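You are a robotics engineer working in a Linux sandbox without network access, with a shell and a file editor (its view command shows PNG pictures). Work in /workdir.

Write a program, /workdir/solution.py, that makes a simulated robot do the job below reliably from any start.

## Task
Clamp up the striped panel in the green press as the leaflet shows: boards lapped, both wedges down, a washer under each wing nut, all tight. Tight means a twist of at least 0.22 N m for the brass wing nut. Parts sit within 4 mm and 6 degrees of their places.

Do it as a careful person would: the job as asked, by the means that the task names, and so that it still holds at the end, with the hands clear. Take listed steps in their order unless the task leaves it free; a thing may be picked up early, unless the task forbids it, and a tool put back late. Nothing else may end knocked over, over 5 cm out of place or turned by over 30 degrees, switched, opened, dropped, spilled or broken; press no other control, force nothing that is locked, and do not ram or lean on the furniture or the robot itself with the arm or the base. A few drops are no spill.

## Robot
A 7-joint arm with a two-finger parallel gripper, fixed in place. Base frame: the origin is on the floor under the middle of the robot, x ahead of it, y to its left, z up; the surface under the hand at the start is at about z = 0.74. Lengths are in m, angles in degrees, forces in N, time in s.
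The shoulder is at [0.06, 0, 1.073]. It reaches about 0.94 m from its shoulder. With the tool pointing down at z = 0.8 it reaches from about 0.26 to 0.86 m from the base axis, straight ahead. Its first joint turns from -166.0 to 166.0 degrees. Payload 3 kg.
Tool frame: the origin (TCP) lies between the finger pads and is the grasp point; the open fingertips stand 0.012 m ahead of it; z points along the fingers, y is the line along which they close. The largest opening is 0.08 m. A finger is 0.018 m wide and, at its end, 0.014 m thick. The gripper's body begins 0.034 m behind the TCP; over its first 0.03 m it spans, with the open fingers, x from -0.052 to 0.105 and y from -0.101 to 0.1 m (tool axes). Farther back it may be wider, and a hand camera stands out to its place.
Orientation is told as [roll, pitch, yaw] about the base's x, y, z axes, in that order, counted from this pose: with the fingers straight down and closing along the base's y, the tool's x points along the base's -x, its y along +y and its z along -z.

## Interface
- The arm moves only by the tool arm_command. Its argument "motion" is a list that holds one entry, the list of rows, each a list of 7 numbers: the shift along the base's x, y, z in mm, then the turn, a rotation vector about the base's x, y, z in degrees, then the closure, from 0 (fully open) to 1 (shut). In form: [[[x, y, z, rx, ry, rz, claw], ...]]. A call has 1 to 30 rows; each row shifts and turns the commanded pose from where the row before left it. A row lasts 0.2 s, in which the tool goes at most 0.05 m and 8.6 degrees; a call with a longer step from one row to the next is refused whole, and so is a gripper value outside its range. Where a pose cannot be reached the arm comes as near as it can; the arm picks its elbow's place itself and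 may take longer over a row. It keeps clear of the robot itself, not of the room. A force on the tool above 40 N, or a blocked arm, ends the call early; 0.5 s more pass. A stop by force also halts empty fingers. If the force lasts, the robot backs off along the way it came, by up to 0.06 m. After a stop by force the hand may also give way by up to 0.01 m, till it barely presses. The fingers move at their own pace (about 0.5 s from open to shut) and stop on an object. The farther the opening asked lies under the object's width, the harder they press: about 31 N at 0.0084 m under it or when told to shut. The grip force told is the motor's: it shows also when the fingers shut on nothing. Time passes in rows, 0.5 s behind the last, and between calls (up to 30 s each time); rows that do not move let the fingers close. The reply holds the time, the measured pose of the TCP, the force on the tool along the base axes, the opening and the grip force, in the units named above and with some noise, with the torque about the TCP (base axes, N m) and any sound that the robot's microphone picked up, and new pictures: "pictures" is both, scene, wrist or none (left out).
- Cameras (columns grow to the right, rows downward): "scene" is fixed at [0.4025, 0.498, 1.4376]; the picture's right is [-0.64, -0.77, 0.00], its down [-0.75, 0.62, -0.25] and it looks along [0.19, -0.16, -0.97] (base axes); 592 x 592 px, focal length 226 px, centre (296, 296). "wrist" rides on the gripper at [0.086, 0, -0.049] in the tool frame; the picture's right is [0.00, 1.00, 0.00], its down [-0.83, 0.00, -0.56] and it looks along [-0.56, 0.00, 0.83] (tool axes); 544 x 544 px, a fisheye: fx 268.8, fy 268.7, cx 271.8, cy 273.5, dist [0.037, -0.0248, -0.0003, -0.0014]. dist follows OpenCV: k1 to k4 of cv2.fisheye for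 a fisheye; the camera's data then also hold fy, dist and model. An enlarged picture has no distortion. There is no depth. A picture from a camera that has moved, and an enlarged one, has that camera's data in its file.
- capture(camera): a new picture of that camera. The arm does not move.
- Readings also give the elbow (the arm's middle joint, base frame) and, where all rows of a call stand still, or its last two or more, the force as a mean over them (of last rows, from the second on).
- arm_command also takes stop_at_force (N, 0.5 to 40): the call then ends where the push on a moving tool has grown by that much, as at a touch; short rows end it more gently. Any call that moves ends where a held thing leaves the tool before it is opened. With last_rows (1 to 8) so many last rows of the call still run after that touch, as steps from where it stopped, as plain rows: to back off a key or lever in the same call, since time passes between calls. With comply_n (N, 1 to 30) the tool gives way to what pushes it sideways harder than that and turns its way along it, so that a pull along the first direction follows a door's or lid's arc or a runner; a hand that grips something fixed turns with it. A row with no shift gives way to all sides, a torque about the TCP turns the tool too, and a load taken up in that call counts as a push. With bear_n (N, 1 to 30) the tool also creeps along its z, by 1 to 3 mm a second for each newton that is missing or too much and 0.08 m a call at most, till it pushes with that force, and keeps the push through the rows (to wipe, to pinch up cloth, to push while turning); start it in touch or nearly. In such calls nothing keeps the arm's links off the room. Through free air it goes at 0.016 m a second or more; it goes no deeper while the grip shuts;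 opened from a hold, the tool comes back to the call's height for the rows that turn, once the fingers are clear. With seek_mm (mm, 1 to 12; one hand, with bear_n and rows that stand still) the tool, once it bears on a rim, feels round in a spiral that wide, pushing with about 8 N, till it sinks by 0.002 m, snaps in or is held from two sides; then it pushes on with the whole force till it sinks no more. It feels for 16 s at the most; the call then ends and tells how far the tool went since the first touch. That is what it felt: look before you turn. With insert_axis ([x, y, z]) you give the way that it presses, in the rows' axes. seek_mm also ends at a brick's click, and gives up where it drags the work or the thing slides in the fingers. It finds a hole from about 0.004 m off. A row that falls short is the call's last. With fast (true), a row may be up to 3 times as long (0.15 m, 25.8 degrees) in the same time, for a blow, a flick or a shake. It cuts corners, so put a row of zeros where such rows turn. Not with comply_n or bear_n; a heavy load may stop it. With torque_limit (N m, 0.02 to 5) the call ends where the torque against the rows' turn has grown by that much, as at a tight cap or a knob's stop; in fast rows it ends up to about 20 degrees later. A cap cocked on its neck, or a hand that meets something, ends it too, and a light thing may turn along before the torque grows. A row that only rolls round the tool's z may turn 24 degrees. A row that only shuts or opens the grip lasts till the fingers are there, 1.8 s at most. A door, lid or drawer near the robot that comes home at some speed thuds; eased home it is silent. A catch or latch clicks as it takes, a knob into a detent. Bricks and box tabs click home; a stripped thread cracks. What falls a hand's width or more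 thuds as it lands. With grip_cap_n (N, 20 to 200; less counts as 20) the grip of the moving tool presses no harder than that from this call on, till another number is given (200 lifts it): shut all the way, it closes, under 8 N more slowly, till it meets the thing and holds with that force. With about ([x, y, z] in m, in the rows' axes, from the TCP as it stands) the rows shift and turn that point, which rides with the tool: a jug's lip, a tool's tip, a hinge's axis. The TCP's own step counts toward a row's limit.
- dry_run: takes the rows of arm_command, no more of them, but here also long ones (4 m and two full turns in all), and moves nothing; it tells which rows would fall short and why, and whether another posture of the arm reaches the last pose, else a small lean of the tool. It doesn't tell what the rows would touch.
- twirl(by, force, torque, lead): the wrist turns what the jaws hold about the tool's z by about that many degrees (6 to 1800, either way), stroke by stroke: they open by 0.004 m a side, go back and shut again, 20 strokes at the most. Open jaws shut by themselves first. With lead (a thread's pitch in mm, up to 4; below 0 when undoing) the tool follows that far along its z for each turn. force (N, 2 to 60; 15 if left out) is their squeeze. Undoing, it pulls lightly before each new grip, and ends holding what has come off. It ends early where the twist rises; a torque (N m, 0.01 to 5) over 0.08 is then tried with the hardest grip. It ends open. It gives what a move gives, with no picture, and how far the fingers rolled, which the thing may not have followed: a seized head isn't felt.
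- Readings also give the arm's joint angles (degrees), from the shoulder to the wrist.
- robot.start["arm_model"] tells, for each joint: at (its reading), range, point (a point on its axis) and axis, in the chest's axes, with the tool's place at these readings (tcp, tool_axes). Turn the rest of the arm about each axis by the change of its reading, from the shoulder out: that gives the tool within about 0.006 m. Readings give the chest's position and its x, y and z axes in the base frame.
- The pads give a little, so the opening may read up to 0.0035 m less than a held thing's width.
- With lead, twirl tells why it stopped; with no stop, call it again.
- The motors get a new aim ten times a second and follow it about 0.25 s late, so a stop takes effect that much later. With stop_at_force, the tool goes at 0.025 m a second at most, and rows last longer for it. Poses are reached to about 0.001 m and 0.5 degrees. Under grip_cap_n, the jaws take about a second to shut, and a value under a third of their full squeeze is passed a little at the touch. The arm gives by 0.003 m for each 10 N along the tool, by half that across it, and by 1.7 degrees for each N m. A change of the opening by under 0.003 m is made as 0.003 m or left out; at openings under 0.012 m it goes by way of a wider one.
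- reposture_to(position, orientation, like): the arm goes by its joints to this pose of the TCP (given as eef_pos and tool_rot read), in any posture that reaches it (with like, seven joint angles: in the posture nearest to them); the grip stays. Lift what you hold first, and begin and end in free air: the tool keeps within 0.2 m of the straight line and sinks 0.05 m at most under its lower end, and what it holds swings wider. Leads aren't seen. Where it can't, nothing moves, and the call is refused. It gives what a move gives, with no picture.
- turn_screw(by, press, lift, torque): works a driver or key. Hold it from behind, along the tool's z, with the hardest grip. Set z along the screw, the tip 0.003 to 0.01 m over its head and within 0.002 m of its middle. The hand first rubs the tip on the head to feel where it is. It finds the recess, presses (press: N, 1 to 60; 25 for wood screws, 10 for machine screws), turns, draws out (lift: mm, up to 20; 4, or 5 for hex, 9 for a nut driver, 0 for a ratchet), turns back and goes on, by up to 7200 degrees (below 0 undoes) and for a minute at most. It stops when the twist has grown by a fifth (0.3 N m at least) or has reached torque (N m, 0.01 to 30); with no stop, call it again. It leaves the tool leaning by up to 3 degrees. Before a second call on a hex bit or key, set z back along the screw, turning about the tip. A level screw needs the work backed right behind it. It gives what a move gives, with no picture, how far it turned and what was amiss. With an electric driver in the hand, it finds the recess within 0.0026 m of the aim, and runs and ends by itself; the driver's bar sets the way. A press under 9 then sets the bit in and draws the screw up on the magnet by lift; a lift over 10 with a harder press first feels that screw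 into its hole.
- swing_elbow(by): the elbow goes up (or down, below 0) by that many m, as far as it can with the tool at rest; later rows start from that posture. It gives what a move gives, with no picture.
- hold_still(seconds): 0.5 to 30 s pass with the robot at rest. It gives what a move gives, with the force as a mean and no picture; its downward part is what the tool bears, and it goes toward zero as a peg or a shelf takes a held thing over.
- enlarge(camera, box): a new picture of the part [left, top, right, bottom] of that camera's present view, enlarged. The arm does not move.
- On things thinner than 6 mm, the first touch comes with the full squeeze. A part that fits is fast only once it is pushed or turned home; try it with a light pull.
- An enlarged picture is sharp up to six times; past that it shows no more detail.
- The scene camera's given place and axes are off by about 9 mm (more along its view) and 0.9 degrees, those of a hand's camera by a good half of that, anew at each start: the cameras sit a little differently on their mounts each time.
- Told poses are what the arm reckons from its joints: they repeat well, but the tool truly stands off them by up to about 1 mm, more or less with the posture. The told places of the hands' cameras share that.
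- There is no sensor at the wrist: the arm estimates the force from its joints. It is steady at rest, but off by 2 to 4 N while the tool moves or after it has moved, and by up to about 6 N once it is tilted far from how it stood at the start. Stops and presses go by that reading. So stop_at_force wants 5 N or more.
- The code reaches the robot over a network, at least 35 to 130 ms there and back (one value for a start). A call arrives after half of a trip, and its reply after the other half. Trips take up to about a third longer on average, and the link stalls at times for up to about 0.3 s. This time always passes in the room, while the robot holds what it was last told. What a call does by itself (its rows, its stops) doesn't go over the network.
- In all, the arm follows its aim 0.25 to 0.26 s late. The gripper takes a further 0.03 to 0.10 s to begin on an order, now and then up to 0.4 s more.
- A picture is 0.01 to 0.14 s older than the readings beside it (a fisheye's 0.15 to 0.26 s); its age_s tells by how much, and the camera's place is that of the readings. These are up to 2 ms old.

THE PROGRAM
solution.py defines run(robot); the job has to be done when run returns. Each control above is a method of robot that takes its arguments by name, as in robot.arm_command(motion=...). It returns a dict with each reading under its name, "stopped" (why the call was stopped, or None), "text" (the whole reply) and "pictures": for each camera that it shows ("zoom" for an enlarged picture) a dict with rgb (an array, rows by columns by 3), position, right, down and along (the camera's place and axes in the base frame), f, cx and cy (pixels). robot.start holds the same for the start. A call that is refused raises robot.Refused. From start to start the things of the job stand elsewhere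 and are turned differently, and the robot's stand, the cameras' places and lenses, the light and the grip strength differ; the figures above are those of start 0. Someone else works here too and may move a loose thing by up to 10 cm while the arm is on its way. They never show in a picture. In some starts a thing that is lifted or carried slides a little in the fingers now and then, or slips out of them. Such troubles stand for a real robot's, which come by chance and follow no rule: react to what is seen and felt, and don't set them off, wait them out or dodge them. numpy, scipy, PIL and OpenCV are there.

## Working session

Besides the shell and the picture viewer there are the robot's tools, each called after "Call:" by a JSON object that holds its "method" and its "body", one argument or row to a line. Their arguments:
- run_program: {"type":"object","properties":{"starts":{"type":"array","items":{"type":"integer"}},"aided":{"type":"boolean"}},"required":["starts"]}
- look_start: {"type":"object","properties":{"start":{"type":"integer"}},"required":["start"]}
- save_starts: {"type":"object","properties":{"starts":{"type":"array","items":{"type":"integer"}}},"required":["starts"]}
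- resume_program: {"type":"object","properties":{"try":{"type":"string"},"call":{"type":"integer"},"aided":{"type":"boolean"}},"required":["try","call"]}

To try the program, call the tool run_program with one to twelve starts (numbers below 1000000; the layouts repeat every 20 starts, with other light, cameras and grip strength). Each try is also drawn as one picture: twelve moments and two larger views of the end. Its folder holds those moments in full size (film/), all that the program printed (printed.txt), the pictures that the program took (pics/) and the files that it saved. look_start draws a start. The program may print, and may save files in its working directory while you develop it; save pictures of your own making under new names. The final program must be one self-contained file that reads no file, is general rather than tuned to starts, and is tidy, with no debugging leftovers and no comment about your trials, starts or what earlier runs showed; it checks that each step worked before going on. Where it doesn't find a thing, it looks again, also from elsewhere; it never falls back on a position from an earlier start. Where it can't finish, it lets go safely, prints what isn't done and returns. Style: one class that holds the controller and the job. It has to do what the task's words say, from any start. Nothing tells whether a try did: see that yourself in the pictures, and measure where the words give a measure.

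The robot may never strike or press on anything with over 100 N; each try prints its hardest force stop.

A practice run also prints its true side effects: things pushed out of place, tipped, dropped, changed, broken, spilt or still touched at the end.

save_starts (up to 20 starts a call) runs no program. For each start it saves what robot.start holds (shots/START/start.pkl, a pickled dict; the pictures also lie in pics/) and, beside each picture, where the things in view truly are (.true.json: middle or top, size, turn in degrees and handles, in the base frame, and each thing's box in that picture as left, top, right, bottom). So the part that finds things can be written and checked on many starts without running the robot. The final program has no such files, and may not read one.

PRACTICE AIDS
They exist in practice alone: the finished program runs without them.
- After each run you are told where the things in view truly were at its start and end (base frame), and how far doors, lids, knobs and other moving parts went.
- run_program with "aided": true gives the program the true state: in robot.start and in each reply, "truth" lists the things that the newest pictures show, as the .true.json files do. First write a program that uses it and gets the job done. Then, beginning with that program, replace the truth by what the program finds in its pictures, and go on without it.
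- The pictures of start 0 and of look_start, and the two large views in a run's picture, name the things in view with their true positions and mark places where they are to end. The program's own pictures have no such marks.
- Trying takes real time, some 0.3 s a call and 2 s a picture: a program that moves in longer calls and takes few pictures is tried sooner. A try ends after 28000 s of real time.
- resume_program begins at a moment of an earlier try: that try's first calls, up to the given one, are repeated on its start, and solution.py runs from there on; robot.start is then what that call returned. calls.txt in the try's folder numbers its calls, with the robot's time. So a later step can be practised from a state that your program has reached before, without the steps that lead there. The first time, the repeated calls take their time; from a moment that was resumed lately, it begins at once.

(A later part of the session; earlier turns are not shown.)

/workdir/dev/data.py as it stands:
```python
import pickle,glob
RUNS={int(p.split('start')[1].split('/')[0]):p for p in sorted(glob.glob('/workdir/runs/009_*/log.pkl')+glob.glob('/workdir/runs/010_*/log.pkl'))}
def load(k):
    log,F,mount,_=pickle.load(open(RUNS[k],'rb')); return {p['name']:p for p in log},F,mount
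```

```bash
cd /workdir && cat src/b_vision.py; cat dev/hook.py dev/why.py dev/off.py dev/plans.py dev/ed.py dev/build.sh dev/full.py dev/ready.py dev/fails.sh dev/seg.sh
```

```text
# ---------------------------------------------------------------- pictures

COLOUR_AXES = np.array([[0.233, 1.5, -1.25], [0.233, 0, 2.5], [0.233, -1.5, -1.25]], np.float32)


def camera_pose(picture):
    axes = np.array([picture["right"], picture["down"], picture["along"]]).T
    return pose(picture["position"], Rotation.from_matrix(axes).as_matrix())


def picture_pixels(picture, local):
    """Where points given in a camera's own axes show in its picture, fisheye or not."""
    off_axis = np.maximum(np.linalg.norm(local[..., :2], axis=-1, keepdims=True), 1e-9)
    angle = np.arctan2(off_axis, local[..., 2:])
    if "dist" in picture:
        radius = angle * np.polyval([*picture["dist"][::-1], 1], angle ** 2)
    else:
        radius = np.tan(np.minimum(angle, 1.5))
    return local[..., :2] / off_axis * radius * picture["f"] + (picture["cx"], picture["cy"])


def make_view(picture, tool, mount, opening):
    """An enlarged picture of the wrist camera, with the hand's state when it was taken.

    The layers of other pictures may be added to it; then only edges that show in all of them count.
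    """
    soft = np.sqrt(cv2.GaussianBlur(picture["rgb"].astype(np.float32), (0, 0), 0.7) + 4)
    return SimpleNamespace(rgb=picture["rgb"], layers=[soft @ COLOUR_AXES], f=picture["f"],
                           centre=np.array([picture["cx"], picture["cy"]]) - 0.5,
                           foreground=np.zeros(soft.shape[:2], np.float32),
                           tool=tool, camera=tool @ mount, opening=opening)


def pixels(view, local):
    return local[..., :2] / np.maximum(local[..., 2:], MM) * view.f + view.centre


def project(view, points):
    return pixels(view, apply(inverse(view.camera), points))


def sample(image, where, outside=None):
    where = where.astype(np.float32)
    border = cv2.BORDER_REPLICATE if outside is None else cv2.BORDER_CONSTANT
    return cv2.remap(image, where[..., 0], where[..., 1], cv2.INTER_LINEAR, borderMode=border,
                     borderValue=(outside or 0,) * 4)


def hand_parts(tool, opening, behind="palm"):
    """The fingers, and behind them the palm as the camera sees it or the hand's whole body."""
    fingers = [thing("finger", tool @ pose((0, side * opening / 2, 0), np.diag([1, side, 1])))
               for side in (1, -1)]
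    return fingers + [thing(behind, tool)]


def hidden(points, eye, part, margin):
    """Which points lie behind a part, grown by the margin, as seen from the eye."""
    back = inverse(part.pose)
    points, eye = apply(back, points), apply(back, eye)
    result = np.zeros(len(points), bool)
    for faces in part.shape.planes:
        start = points @ faces[:, :3].T + faces[:, 3] - margin
        end = faces[:, :3] @ eye + faces[:, 3] - margin
        crossing = start / np.where(start == end, 1e-12, start - end)
        enters = np.where(end < start, crossing, 0).max(1)
        leaves = np.where(end >= start, crossing, 1).min(1)
        result |= np.maximum(enters, 0) < np.minimum(leaves, 1)
    return result


def in_picture(part, edges, view):
    where = project(view, apply(part.pose, edges[:, :3]))
    return edges[((where > 6) & (where < len(view.rgb) - 7)).all(1)]


def outline_edges(part, view):
    """The rows of a part's edges that are outlines or creases from where the camera is."""
    edges = part.shape.edges
    to_eye = apply(inverse(part.pose), view.camera[:3, 3]) - edges[:, :3]
    first, second = ((edges[:, k:k + 3] * to_eye).sum(1) > 0 for k in (6, 9))
    return edges[(first != second) | (first & (edges[:, 12] > 0))]


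def visible_edges(part, view, others=()):
    """The outlines and creases that neither the part itself, the hand nor the others hide."""
    edges = in_picture(part, outline_edges(part, view), view)
    for other in [part, *hand_parts(view.tool, view.opening), *others]:
        margin = -0.5 * MM if other is part else 0.3 * MM
        edges = edges[~hidden(apply(part.pose, edges[:, :3]), view.camera[:3, 3], other, margin)]
    return edges


def silhouette(view, parts):
    mask = np.zeros(view.rgb.shape[:2], np.uint8)
    for part in parts:
        for corners in part.shape.corners:
            where = np.clip(project(view, apply(part.pose, corners)), -9000, 9000)
            cv2.fillConvexPoly(mask, cv2.convexHull(where.round().astype(np.int32)), 1)
    return mask


def find_edges(view, where, normals, reach):
    """For each pixel, the offset along its normal to the likeliest edge, and that edge's strength."""
    offsets = np.linspace(-reach - 1, reach + 1, int(4 * min(reach, 8)) + 5)
    lines = where[:, None] + normals[:, None] * offsets[:, None]
    across = normals[:, None, ::-1] * (1.5, -1.5)
    profiles = np.array([sum(sample(layer, lines + k * across) for k in (-1, 0, 1)) / 3 for layer in view.layers])
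    slope = np.linalg.norm(profiles[:, :, 2:] - profiles[:, :, :-2], axis=3).min(0)
    left, middle, right, offsets = slope[:, :-2], slope[:, 1:-1], slope[:, 2:], offsets[2:-2]
    merit = np.where((middle >= left) & (middle >= right), middle, 0)
    merit = np.sqrt(merit) * np.exp(-0.6 * (offsets / reach) ** 2)
    best = np.arange(len(where)), merit.argmax(1)
    bend = np.minimum(left[best] - 2 * middle[best] + right[best], -1e-6)
    fine = np.clip((left[best] - right[best]) / bend / 2, -1, 1) * (offsets[1] - offsets[0])
    return offsets[best[1]] + fine, np.where(merit[best] > 0, middle[best], 0)


def edge_equations(part, view, edges, reach):
    """For a part's edge points: pixel offsets and lengths, how clear they are, and their slopes
    by the part's pose and by the camera's."""
    relative = inverse(view.camera) @ part.pose
    local = apply(relative, edges[:, :3])
    where = pixels(view, local)
    along = pixels(view, apply(relative, edges[:, :3] + edges[:, 3:6] * MM)) - where
    normals = unit(along)[:, ::-1] * (-1, 1)
    offsets, strength = find_edges(view, where, normals, reach)
    slope = np.c_[normals, -(normals * local[:, :2]).sum(1) / local[:, 2]] * view.f / local[:, 2:]
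    own = slope @ relative[:3, :3]
    return (offsets, np.linalg.norm(along, axis=1) * edges[:, 13], np.clip(strength / 0.6 - 0.3, 0, 1),
            np.c_[own, np.cross(edges[:, :3], own)], -np.c_[slope, np.cross(local, slope)])


def spread(millimetres, degrees):
    return np.r_[np.broadcast_to(millimetres, 3) * MM, np.radians(np.broadcast_to(degrees, 3))]


ARM_PLAY = spread(0.35, 0.1)
EXACT = np.full(6, 1e-7)


def fit(part, views, others=(), reach=6, doubt=spread(10, 20), play=ARM_PLAY, mount_doubt=EXACT,
        with_fingers=False, axes=np.eye(3)):
    """Moves a part's pose till its edges lie on those of the views.

    The edges are sought within reach (mm) at first. Doubt is how far the pose may be off in the
    given axes, play how far each view's pose and mount_doubt how far the camera's mount. Sets
    part.support, the share of its edges that were found. Returns the mount's correction.
    """
    limits = np.r_[doubt, mount_doubt, np.tile(play, len(views))]
    state, part.support = np.zeros(len(limits)), 0.0
    for share in (1, 0.7, 0.45, 0.25, 0.12, 0, 0):
        equations, found = [], []
        to_own = np.kron(np.eye(2), part.pose[:3, :3].T @ axes)
        for index, told in enumerate(views):
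            own = slice(12 + 6 * index, 18 + 6 * index)
            for target in [part, *hand_parts(told.tool, told.opening)[:2 * with_fingers]]:
                depth = max(np.linalg.norm(told.camera[:3, 3] - target.pose[:3, 3]), 0.08)
                width = np.clip(share * reach * MM * told.f / depth, 2, 40)
                view = copy(told)
                view.camera = nudged(told.camera, state[6:12] + state[own] * (target is part))
                edges = (visible_edges(part, view, others) if target is part
                         else in_picture(target, target.shape.marks, view))
                if len(edges) == 0:
                    continue
                offsets, lengths, weights, by_part, by_camera = edge_equations(target, view, edges, width)
                rows = np.zeros((len(edges), len(state)))
                rows[:, 6:12] = by_camera
                if target is part:
                    rows[:, :6], rows[:, own] = by_part @ to_own, by_camera
                    near = np.exp(-(offsets / max(1, 0.3 * MM * view.f / depth)) ** 2)
                    found.append((weights * near, lengths))
                equations.append((rows, offsets, weights, np.full(len(edges), max(0.5, width / 4))))
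        if not found:
            return np.zeros(6)
        rows, offsets, weights, widths = map(np.concatenate, zip(*equations))
        step = np.zeros(len(state))
        for _ in range(4):
            weighted = rows.T * weights / (widths ** 2 + (offsets - rows @ step) ** 2) / 10
            step = np.linalg.solve(weighted @ rows + np.diag(limits ** -2.0),
                                   weighted @ offsets - state / limits ** 2)
        state += step
        part.pose = nudged(part.pose, to_own @ step[:6])
    hits, lengths = map(np.concatenate, zip(*found))
    part.support = np.average(hits, weights=lengths ** 0.7 + 1e-9)
    return state[6:12]


def edge_field(view, blur):
    """Per pixel, the doubled direction of its edge, and the outward slope of the foreground."""
    slopes = np.array([[cv2.Sobel(layer, -1, *order) / 8 for order in ((1, 0), (0, 1))] for layer in view.layers])
    (across, down), powers = slopes[0], (slopes ** 2).sum((1, 4)) + 1e-6
    scale = powers.min(0) / (powers.min(0) + 0.1) / powers[0] / 3
    channels = [(across ** 2 - down ** 2).sum(2) * scale, 2 * (across * down).sum(2) * scale]
    channels += [-cv2.Sobel(view.foreground, -1, *order) / 8 for order in ((1, 0), (0, 1))]
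    return cv2.GaussianBlur(np.dstack(channels), (0, 0), blur)


def search(guesses, views, shifts, step, others=None):
    """Shifts each guess to where its outline best meets the views' edges; best guesses first.

    The shifts lie about step (mm) apart. What hides the edges is only heeded if others is given.
    """
    scales = [view.f / np.linalg.norm(view.camera[:3, 3] - guesses[0].pose[:3, 3]) for view in views]
    fields = [edge_field(view, max(1.0, 0.6 * step * MM * scale)) for view, scale in zip(views, scales)]
    for guess in guesses:
        scores = np.zeros(len(shifts))
        for view, field in zip(views, fields):
            edges = outline_edges(guess, view) if others is None else visible_edges(guess, view, others)
            thinning = 1 + len(edges) // 120
            edges = edges[::thinning]
            if len(edges) == 0:
                continue
            relative = inverse(view.camera) @ guess.pose
            local = apply(relative, edges[:, :3])
            along, outward = (pixels(view, apply(relative, edges[:, :3] + way * MM)) - pixels(view, local)
                              for way in (edges[:, 3:6], edges[:, 6:9] + edges[:, 9:12]))
            nx, ny = (unit(along)[:, ::-1] * (-1, 1)).T
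            side = np.sign(nx * outward[:, 0] + ny * outward[:, 1]) * (edges[:, 12] == 0)
            wanted = np.c_[nx * nx - ny * ny, 2 * nx * ny, nx * side, ny * side]
            wanted *= np.linalg.norm(along, axis=1, keepdims=True) * thinning
            where = pixels(view, (shifts @ view.camera[:3, :3])[:, None].astype(np.float32)
                           + local.astype(np.float32))
            scores += sample(field, where, 0).reshape(len(shifts), -1) @ wanted.ravel()
        guess.pose, guess.score = shifted(guess.pose, shifts[scores.argmax()]), scores.max()
    return sorted(guesses, key=lambda guess: -guess.score)


def lattice(reaches, step):
    """Shifts on a grid of step mm, out to the reaches (mm) along x, y and z."""
    ticks = [np.arange(-(reach // step), reach // step + 1) * step for reach in reaches]
    return np.stack(np.meshgrid(*ticks), -1).reshape(-1, 3) * MM


import pickle as _pk, time as _tm, os as _os, traceback as _tb
cv2.setNumThreads(1)
np.set_printoptions(precision=2,suppress=True,linewidth=170)
LIMIT=[5400]; LOG=[]; NOTES=[]; CALLS=[0]; KEYS={'stopped','text','time_s','eef_pos','tool_rot','force','ft_torque','gripper_width','gripper_force','joint angles','elbow','chest position','chest axes','pictures'}
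def desc(T): return f"{T[:3,3]*1e3} {Rotation.from_matrix(T[:3,:3]).as_euler('xyz',degrees=True).round(1)}"
class Counting:
    def __init__(s,r): s._r=r
    def __getattr__(s,n):
        a=getattr(s._r,n)
        if n in('start','Refused'): return a
        def f(**k):
            if _tm.time()-T0>LIMIT[0]: raise RuntimeError('watchdog')
            CALLS[0]+=1; r=a(**k)
            if r.get('stopped'): print('   [%d] %s stopped: %s'%(CALLS[0],n,r['stopped'][:70]),r.get('eef_pos'),r.get('force'),r.get('ft_torque'),r.get('gripper_width'))
            X={k:r[k] for k in set(r)-KEYS if not any(w in k for w in('mean force','stops so far','joints allow','times; it has','taken','stopped in row'))}
            if X: print('   [%d] extra:'%CALLS[0],str(X)[:230])
            return r
        return f
def _wrap(name,after=None,before=None):
    old=getattr(PanelClamper,name)
    def f(self,*a,**k):
        t=_tm.process_time(); b=before(self,*a,**k) if before else None
        r=old(self,*a,**k)
        if after: after(self,r,b,_tm.process_time()-t,*a,**k)
        return r
    setattr(PanelClamper,name,f)
def _lk(self,v,b,t,*a,**k):
    LOG.append(SimpleNamespace(**{k:x for k,x in vars(v).items() if k in('f','centre','tool','camera','opening')},jpg=cv2.imencode('.jpg',v.rgb[...,::-1],[1,94])[1],tag=getattr(self,'tag',''),call=CALLS[0],parts=[]))
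_wrap('look',_lk)
def _mark(*parts): LOG[-1].parts+=[(p.kind,p.pose.copy()) for p in parts]
def _tag(t):
    def f(self,*a,**k): self.tag=t if isinstance(t,str) else t(self,*a,**k)
    return f
def P(self,T): return desc(inverse(self.press.pose)@T)
_N={}
_identify=identify
def identify(group,rough,levels,views,others):
    p=_identify(group,rough,levels,views,others); _N.clear(); _N.update(rough=rough,levels=levels,others=[(o.kind,o.pose) for o in others],part=p); return p
_fit=fit; FITS=[]
def fit(part,*a,**k):
    r=_fit(part,*a,**k); FITS.append(part); del FITS[:-20]; return r
def _ex(self,r,b,t,name,rough):
    n=dict(_N); p=n.pop('part'); p=r or p; p.walnut=getattr(p,'walnut',False); NOTES.append(dict(n,name=name,tag=self.tag,kind=p.kind,pose=p.pose,support=p.support,walnut=p.walnut))
    print(f'[{CALLS[0]}]',self.tag,p.kind,'W' if p.walnut else '',P(self,p.pose),'sup %.2f'%p.support,np.array([x.merit for x in FITS[-8::2]]) if hasattr(p,'merit') else '','cpu %.1f'%t,'' if r else 'REJECTED')
_wrap('examine',_ex,_tag(lambda s,name,rough:f'{name}{len(NOTES)}'))
_wrap('survey',None,_tag(lambda s,*a:f'survey{CALLS[0]}'))
_wrap('find_press',lambda s,*a:print('press',desc(s.press.pose),'%.2f'%s.press.support),_tag('press'))
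_wrap('find_press_again',None,_tag('press2'))
_wrap('locate_leaflet',lambda s,*a:print('leaflet',[(P(s,f.pose),round(f.support,2)) for f in s.furniture[2:]]),_tag('leaflet'))
def _sa(self,r,b,t,part): _mark(part); print(f'  [{CALLS[0]}] again',(part.pose-b)[:3,3]*1e3,'rot %.1f'%np.degrees(Rotation.from_matrix(part.pose[:3,:3]@b[:3,:3].T).magnitude()),'sup %.2f'%part.support)
def _sab(self,part): self.tag='again'; return part.pose.copy()
_wrap('see_again',_sa,_sab)
def _ih(self,r,b,t):
    p=self.held; _mark(p); LOG[-1].expected=b; self.tag='hover'; d=p.in_hand@p.grip.pose; print(f'  [{CALLS[0]}] in hand',d[:3,3]*1e3,Rotation.from_matrix(d[:3,:3]).as_rotvec(degrees=True),'sup',np.array([x.support for x in FITS[-6:]]),'open %.1f'%(self.opening*1e3),'SLID' if p.taken_as is not b else '')
def _ihb(s): s.tag='hand'; return s.held.taken_as
_wrap('hover',None,_tag('hover'))
_wrap('see_in_hand',_ih,_ihb)
def _dr(self,r,b,t,view,*a,**k):
    q=view.tool[:3,3]; LOG[-1].parts.append(('press',self.press.pose)); print('     press moved',(apply(inverse(b),q)-apply(inverse(self.press.pose),q))[:2]*1e3,'sup %.2f'%FITS[-1].support)
_wrap('follow_press',_dr,lambda s,*a,**k:s.press.pose.copy())
def _sp(self,r,b,t,part,goal,*a,**k): _mark(part); print(f'  [{CALLS[0]}] placed',part.kind,P(self,part.pose),'sup %.2f'%part.support,'' if r else 'NOT OK')
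_wrap('see_placed',_sp,_tag('placed'))
def _pl(self,r,b,t,part,*a,**k): print('  plan',part.kind,P(self,part.pose),'none' if r is None else f'grip {desc(r.grip.pose)} slack {r.slack*1e3:.1f} drop {r.drop*1e3:.1f} risk {r.risk:.1f} cost {r.cost:.1f} to {P(self,r.goal)}','cpu %.1f'%t)
_wrap('plan',_pl)
def _sn(self,r,b,t,nut): _mark(nut); print(f'    [{CALLS[0]}] nut gap %.2f'%(r*1e3),'yaw off %.0f'%wrapped(heading(nut.pose[:3,0])-b,180),'sup %.2f %.2f'%(nut.support,FITS[-1].support),'washer z %.2f'%((inverse(self.press.pose)@FITS[-1].pose)[2,3]*1e3))
def _snb(s,nut): s.tag='nut'; return heading(nut.pose[:3,0])
_wrap('see_nut',_sn,_snb)
def _st(t): return lambda s,r,*a,**k: print(f'    [{CALLS[0]}] {t}',r if isinstance(r,(bool,np.bool_)) else '',P(s,s.tool),np.array(s.reading['force']),'Tz %.2f'%s.reading['ft_torque'][2],'open %.1f'%(s.opening*1e3))
for _n in('insert','close_panel'): _wrap(_n,_st(_n))
_wrap('stroke',lambda s,r,b,t,nut,deg,tq,**k: (k or r[1]) and print(f'    [{CALLS[0]}] stroke {r[0]:.0f} {r[1]} limit {tq} Tz open',s.reading['ft_torque'][2]))
_wrap('press_wedge',lambda s,r,b,t,w: print('  wedge',r,desc(w.seat)))
_wrap('install',lambda s,r,*a,**k: checkpoint(s,r.kind))
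_wrap('get_ready',lambda s,r,*a,**k: checkpoint(s,'stock '+str({n:s.missing(n) for n in FAMILIES if s.missing(n)})))
def _slim(x):
    if isinstance(x,list): return [_slim(y) for y in x]
    if isinstance(x,SimpleNamespace) and hasattr(x,'kind'): return SimpleNamespace(**{k:v for k,v in vars(x).items() if k not in('shape','rivals')})
    return x
def _fat(x):
    if isinstance(x,list): return [_fat(y) for y in x]
    if isinstance(x,SimpleNamespace) and hasattr(x,'kind'): x.shape=SHAPES[x.kind]; x.number=next(NUMBERS)
    return x
T0=_tm.time()
def checkpoint(s,name=''):
    d={k:_slim(v) for k,v in vars(s).items() if k not in('robot','reading')}; d['lens']={k:v for k,v in s.lens.items() if k!='rgb'}
    d['reading']={k:v for k,v in s.reading.items() if k!='pictures'}
    _pk.dump(d,open(f'ck_{CALLS[0]}.pkl','wb')); print(f'== call {CALLS[0]} t={s.reading["time_s"]:.0f} cpu={_tm.process_time():.0f} real={_tm.time()-T0:.0f}',name)
def restore(robot,run,call,at=None):
    s=PanelClamper.__new__(PanelClamper)
    for k,v in _pk.load(open(f'/workdir/runs/{run}/ck_{call}.pkl','rb')).items(): setattr(s,k,_fat(v))
    s.robot=Counting(robot); CALLS[0]=at or call
    if 'eef_pos' in robot.start: s.reading=robot.start
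    return s
def save(s=None,**more):
    if s is not None and s.press: more.update(press=s.press.pose,mount=s.mount,furniture=[(f.kind,f.pose) for f in s.furniture])
    _pk.dump(dict(views=LOG,notes=NOTES,**more),open('log.pkl','wb'))
def quietly(s,job):
    import contextlib
    with open('out.txt','w',buffering=1) as out, contextlib.redirect_stdout(out):
        try: job()
        except Exception: print(_tb.format_exc().strip())
        finally: checkpoint(s,'end'); save(s)
    L=open('out.txt').read().splitlines(); print('failed tries',sum(l.startswith('A try') for l in L),'|',L[-2][:150],'|',L[-1])
exec(open('/workdir/dev/off.py').read())
import collections
def why(s,part,grip,tool=None,extra=4*MM):
    tool=part.pose@grip.pose if tool is None else tool
    lean=angle_between(tool[:3,2],-UP)
    if lean>60: return 'lean'
    for h in hand_parts(tool,grip.width+extra,'body'):
        if lowest(h)<BENCH_Z+.0005: return h.kind+'/bench'
        for o in s.obstacles(without=part):
            if gap_between(h,o,.006)<.0005: return h.kind+'/'+o.kind
    if not s.reaches(tool): return 'reach' if s.joints_for(tool) is None else 'reach2'
    return 'ok'
def near(s,kind,x,y):
    L=s.loose+([s.wanted] if s.wanted else [])
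    return min((p for p in L if kind in p.kind),key=lambda p:np.linalg.norm(apply(inverse(s.press.pose),p.pose[:3,3])[:2]*1e3-(x,y)))
def tally(s,p):
    print(p.kind,P(s,p.pose),'r %.3f'%np.linalg.norm(p.pose[:2,3]-(.06,0)))
    for ex in (1,0): print('  exact' if ex else '  other',dict(collections.Counter(why(s,p,g) for g in GRIPS[p.kind] if g.exact==ex)))
def last(run): return max(int(f.split('_')[-1][:-4]) for f in glob.glob(f'/workdir/runs/{run}/ck_*'))
def before(run,call): return offline(run,max(c for c in (int(f.split('_')[-1][:-4]) for f in glob.glob(f'/workdir/runs/{run}/ck_*')) if c<=call))
# offline: exec this, then s=offline(run,call)
import glob,sys,time
exec(compile(''.join(open(f).read() for f in sorted(glob.glob('/workdir/src/[a-y]_*.py')))+open('/workdir/dev/hook.py').read(),'all','exec'))
def offline(run,call): return restore(SimpleNamespace(start={}),run,call)
exec(open('/workdir/dev/off.py').read())
import io,contextlib,os
for r in sorted(glob.glob('/workdir/runs/028*')):
    ck=glob.glob(r+'/ck_*')
    if not ck: continue
    s=offline(os.path.basename(r),int(ck[0].split('_')[-1][:-4])); out=[]
    orders=[order('caul',0,y,8.3) for y in(56,-56)]+[order(k,-82.5+30.3*i,0,23.3,(0,),9,w) for i,(k,w) in enumerate(PANEL)]+[order('wedge',97.4,y,30,most_drop=8) for y in(22,-22)]+[order('caul',0,y,38.3) for y in(56,-56)]+[order('washer',x,y,48.4,range(0,360,15),8) for x,y,_ in STUDS/MM]+[order('nut',x,y,63.1,range(0,360,15),0) for x,y,_ in STUDS/MM]
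    for o in orders:
        parts=[p for p in s.loose if (p.kind,p.walnut)==(o.kind,o.walnut)]
        if not parts: out.append('MISSING'); continue
        with contextlib.redirect_stdout(io.StringIO()):
            plans=[]
            for p in parts:
                if all(q.risk>.8 for q in plans): plans+=filter(None,[s.plan_for_press(p,o)])
            tag=''
            for p in parts:
                if not plans: tag='ASIDE'; plans+=filter(None,[s.plan(p,GRIPS[p.kind],s.goals_aside(p),3*MM)])
        if not plans: out.append(o.kind[0]+':NONE'); p=parts[0]
        else: q=min(plans,key=lambda q:q.cost); p=q.part; out.append(f'{o.kind[0]}{tag}:{q.drop*1e3:.0f}'+(f'r{q.risk:.1f}' if q.risk>1 else '')+(f'c{q.cost:.0f}' if tag else ''))
        s.loose.remove(p); p.pose=s.press.pose@shifted(o.seats[0],UP*{'wedge':-.0035,'nut':-.007}.get(o.kind,0)); s.count_in(p)
    print(r[-2:],' '.join(out))
import glob
def F(k): return glob.glob(f'/workdir/src/{k}_*.py')[0] if len(k)==1 else k
def sub(f,a,b,n=1):
    f=F(f); s=open(f).read(); assert s.count(a)==1 or (n==0 and a in s),(f,s.count(a),a); open(f,'w').write(s.replace(a,b))
def swap(f,name,new):
    """replace a whole def (module level or method) by new text ('' deletes it)"""
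    import re
    f=F(f); s=open(f).read(); m=re.search(r'^( *)def '+name+r'\(',s,re.M); ind=len(m.group(1))
    e=re.compile(r'\n+(?= {0,%d}\S)|\n*\Z'%ind).search(s,s.index('\n',m.end()))
    open(f,'w').write(s[:m.start()]+new.strip('\n')+s[e.start():] if new else s[:m.start()]+s[e.end():])
#!/bin/sh
# build.sh            -> final solution.py ; build.sh x.py -> with dev hook and x.py's run()
cd /workdir
if [ -n "$1" ]; then cat src/[a-y]_*.py dev/hook.py "$@" > solution.py; else cat src/[a-z]_*.py > solution.py; fi
python3 -m py_compile solution.py
def run(robot):
    s=PanelClamper(Counting(robot)); quietly(s,s.work)
def run(robot):
    import io,contextlib
    s=PanelClamper(Counting(robot)); out=io.StringIO()
    with contextlib.redirect_stdout(out):
        try: s.get_ready()
        except Exception: print(_tb.format_exc())
        finally: save(s)
    open('out.txt','w').write(out.getvalue()); print(out.getvalue().splitlines()[-1],'rejected',out.getvalue().count('REJECTED'),'extra',out.getvalue().count('extra'))
#!/bin/sh
for d in /workdir/runs/$1*; do echo "## $(basename $d)"; awk '{if(match($0,/\[[0-9]+\]/))c=substr($0,RSTART,RLENGTH)} /^A try|^Stopped|Error|stock \{.+\}/{sub("A try with the ","");sub(" failed","");sub(/; the commanded.*/,"");sub(/Not done.*/,"");sub(/the arm was stopped on its way: stopped in/,"way"); print c,substr($0,1,90)}' $d/out.txt | awk '{k=$0; sub(/^[^ ]* /,"",k); if(k==p)printf " %s",$1; else printf "%s%s",(NR>1?"\n":""),$0; p=k} END{if(NR)print ""}'; done
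#!/bin/sh
# seg.sh run from to [width]
awk -v a=$2 -v b=$3 '{if(match($0,/\[[0-9]+\]/))c=substr($0,RSTART+1,RLENGTH-2)+0} c>=a&&c<=b' /workdir/runs/$1/out.txt | sed -E 's/arm_command stopped: stopped in//; s/the force on the tool changed by as much as was aske/touch/; s/ +/ /g; s/\[ /[/g; s/ cpu [0-9.]+//' | cut -c1-${4:-170}
```

```bash
cd /workdir && cp -r src dev/src7 && cat dev/lib.py dev/show.py | head -80; ls runs | tail -30; nproc; dev/fails.sh 030 | cut -c1-200
```

```text
import sys,glob,pickle,time
sys.path.insert(0,'/workdir/dev')
for f in sorted(glob.glob('/workdir/src/[a-d]_*.py')): exec(compile(open(f).read(),f,'exec'))
from data import *
np.set_printoptions(precision=2,suppress=True,linewidth=160)
def views_of(L,mount,names,err=np.zeros(6)):
    return [make_view(L[n],camera_pose(L[n])@inverse(mount),nudged(mount,err),L[n]['opening']) for n in names]
def overlay(view,parts,others=(),col=(255,0,255),im=None):
    im=view.rgb[...,::-1].copy() if im is None else im
    for p in parts:
        e=visible_edges(p,view,[o for o in others if o is not p])
        for q in project(view,apply(p.pose,e[:,:3])): cv2.circle(im,tuple((q*16).round().astype(int).tolist()),12,col,-1,cv2.LINE_AA,4)
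    return im
def sheet(ims,cols,name='/tmp/a.png',sz=None):
    ims=[cv2.resize(i,(sz,sz),interpolation=cv2.INTER_AREA) if sz else i for i in ims]
    while len(ims)%cols: ims.append(ims[0]*0)
    cv2.imwrite(name,np.vstack([np.hstack(ims[i:i+cols]) for i in range(0,len(ims),cols)]))
def label(im,t): cv2.putText(im,str(t),(5,22),0,.7,(0,255,0),2); return im
def desc(T): return f"{T[:3,3]*1e3} rpy {Rotation.from_matrix(T[:3,:3]).as_euler('xyz',degrees=True)}"
import json
KIND={'oak caul':'caul','thick washer':'washer','beech wedge':'wedge','walnut edge board':'first board','pale edge board':'last board','pale lapped board':'lapped board','walnut lapped board':'lapped board'}
def truth(k):
    out=[]
    for t in json.load(open(f'/workdir/shots/{k%20}/pics/000_scene.true.json'))['things']:
        if t['name'] in KIND: out.append(thing(KIND[t['name']],pose(t['centre'],turn(UP,t['yaw'])),name=t['name'],tilt=t['tilt']))
    return out
def loadlog(run,want=lambda v:True):
    D=pickle.load(open(f'/workdir/runs/{run}/log.pkl','rb')); V=[]
    for v in filter(want,D['views']):
        w=make_view(dict(rgb=cv2.imdecode(v.jpg,1)[...,::-1].copy() if hasattr(v,'call') else cv2.imdecode(v.jpg,1),f=v.f,cx=v.centre[0]+.5,cy=v.centre[1]+.5),v.tool,inverse(v.tool)@v.camera,v.opening); w.tag=v.tag; w.parts=[thing(*p) for p in getattr(v,'parts',[])]; w.call=getattr(v,'call',0); V.append(w)
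    D['views']=V; return D
exec(open('/workdir/dev/lib.py').read())
# show.py run cols sel...   sel = tag prefix, or #call, or #a-b
ims=[]
def want(v):
    for a in sys.argv[3:]:
        if a[0]=='#':
            lo,_,hi=a[1:].partition('-')
            if int(lo)<=v.call<=int(hi or lo): return True
        elif v.tag==a or (a[-1]=='*' and v.tag.startswith(a[:-1])): return True
D=loadlog(sys.argv[1],want)
for v in D['views']:
    if want(v):
        parts=v.parts+[thing(n['kind'],n['pose']) for n in D['notes'] if n['tag']==v.tag]
        im=v.rgb[...,::-1].copy()
        for p in parts: overlay(v,[p],parts,(0,255,255) if p.kind=='press' else (255,0,255),im)
        ims.append(label(im,f'{v.tag} {v.call}'))
c=int(sys.argv[2]); sheet(ims,c,sz=None if c<=3 else 1800//c)
027_start0
027_start14
028_start21
028_start22
028_start23
028_start24
028_start25
028_start26
028_start27
028_start28
028_start29
028_start30
029_start23
029_start29
029_start31
029_start34
029_start38
029_start40
030_start42
030_start45
030_start46
030_start47
030_start49
030_start51
030_start52
030_start53
030_start55
030_start56
030_start57
030_start58
2
## 030_start42
[159] == call 159 t=242 cpu=38 real=411 stock {'wedge': 2}
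[461] caul: the caul is no longer where it was.
[692] nut: a nut does not stand on its stud.
[743] nut: the nut has slipped out of the fingers. [780]
[801] nut: the press is no longer where it was.
[810] nut: way row 22: the force on the tool passed its limit at 40 N (the readings are from aft
[813] nut: way row 8: the force on the tool passed its limit at 44 N (the readings are from afte
[813] Stopped because the nut could not be put in its place. 
## 030_start45
[169] == call 169 t=272 cpu=39 real=440 stock {'wedge': 2}
[326] lapped board: way row 4: the held thing left the tool
[362] lapped board: there is no way to take the lapped board. [375] [386] [399] [410] [423]
[423] Stopped because the lapped board could not be put in its place. 
## 030_start46
[163] == call 163 t=252 cpu=46 real=429 stock {'wedge': 2}
[213] first board: the first board does not sit well in the fingers.
[833] nut: the fingers did not close on a nut's hub.
[863] nut: way row 19: the held thing left the tool
[879] nut: the press is no longer where it was.
[979] nut: way row 14: the held thing left the tool
[1092] nut: the press is no longer where it was. [1120]
[1120] Stopped because the nut could not be put in its place. 
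## 030_start47
[163] == call 163 t=234 cpu=37 real=401 stock {'wedge': 1}
[742] nut: the press is no longer where it was.
## 030_start49
[168] == call 168 t=264 cpu=42 real=434 stock {'wedge': 2}
[207] caul: the caul has slid too far in the fingers.
[235] caul: the caul is no longer where it was.
[1061] Stopped because a nut does not stand on its stud. 
## 030_start51
[167] == call 167 t=257 cpu=45 real=437 stock {'wedge': 1}
[199] caul: the caul is no longer where it was.
[308] lapped board: the lapped board did not come up.
[491] wedge: there is no way to take the wedge. [502] [513] [524] [535] [548]
[548] Stopped because the wedge could not be put in its place. 
## 030_start52
[228] lapped board: the lapped board is no longer where it was.
[311] lapped board: there is no way to take the lapped board. [322] [333] [344] [355] [366]
[366] Stopped because the lapped board could not be put in its place. 
## 030_start53
[151] == call 151 t=247 cpu=37 real=405 stock {'wedge': 2}
[916] nut: the nut does not come to lie as it is needed. [1003]
[1103] nut: there is no way to take the nut. [1114] [1125] [1136] [1147] [1158]
[1158] Stopped because the nut could not be put in its place. 
## 030_start55
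[160] == call 160 t=246 cpu=36 real=420 stock {'wedge': 2}
[168] caul: way row 5: the held thing left the tool
[258] first board: the first board is no longer where it was.
[295] first board: way row 5: the held thing left the tool
[513] wedge: the arm did not reach its goal. [525] [537] [549] [561] [573]
[573] Stopped because the wedge could not be put in its place. 
## 030_start56
[161] == call 161 t=265 cpu=39 real=433 stock {'wedge': 2}
[284] lapped board: there is no way to take the lapped board. [295] [306] [317] [330] [341]
[341] Stopped because the lapped board could not be put in its place. 
## 030_start57
[160] == call 160 t=260 cpu=37 real=426 stock {'wedge': 2}
[416] wedge: way row 8: the arm was blocked (arm near the robot's body)
[533] caul: there is no way to take the caul. [544] [557] [568] [579] [590]
[590] Stopped because the caul could not be put in its place. 
## 030_start58
[151] == call 151 t=219 cpu=35 real=385 stock {'wedge': 2}
[497] caul: the caul is no longer where it was.
[710] nut: the nut did not go in.
[924] nut: a nut does not stand on its stud.
[960] nut: way row 27: the held thing left the tool
[1062] nut: the press is no longer where it was.
[1071] nut: way row 13: the force on the tool passed its limit at 42 N (the readings are from aft
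[1074] nut: way row 5: the force on the tool passed its limit at 72 N (the readings are from afte
[1077] nut: way row 5: the force on the tool passed its limit at 68 N (the readings are from afte
[1077] Stopped because the nut could not be put in its place. 
```

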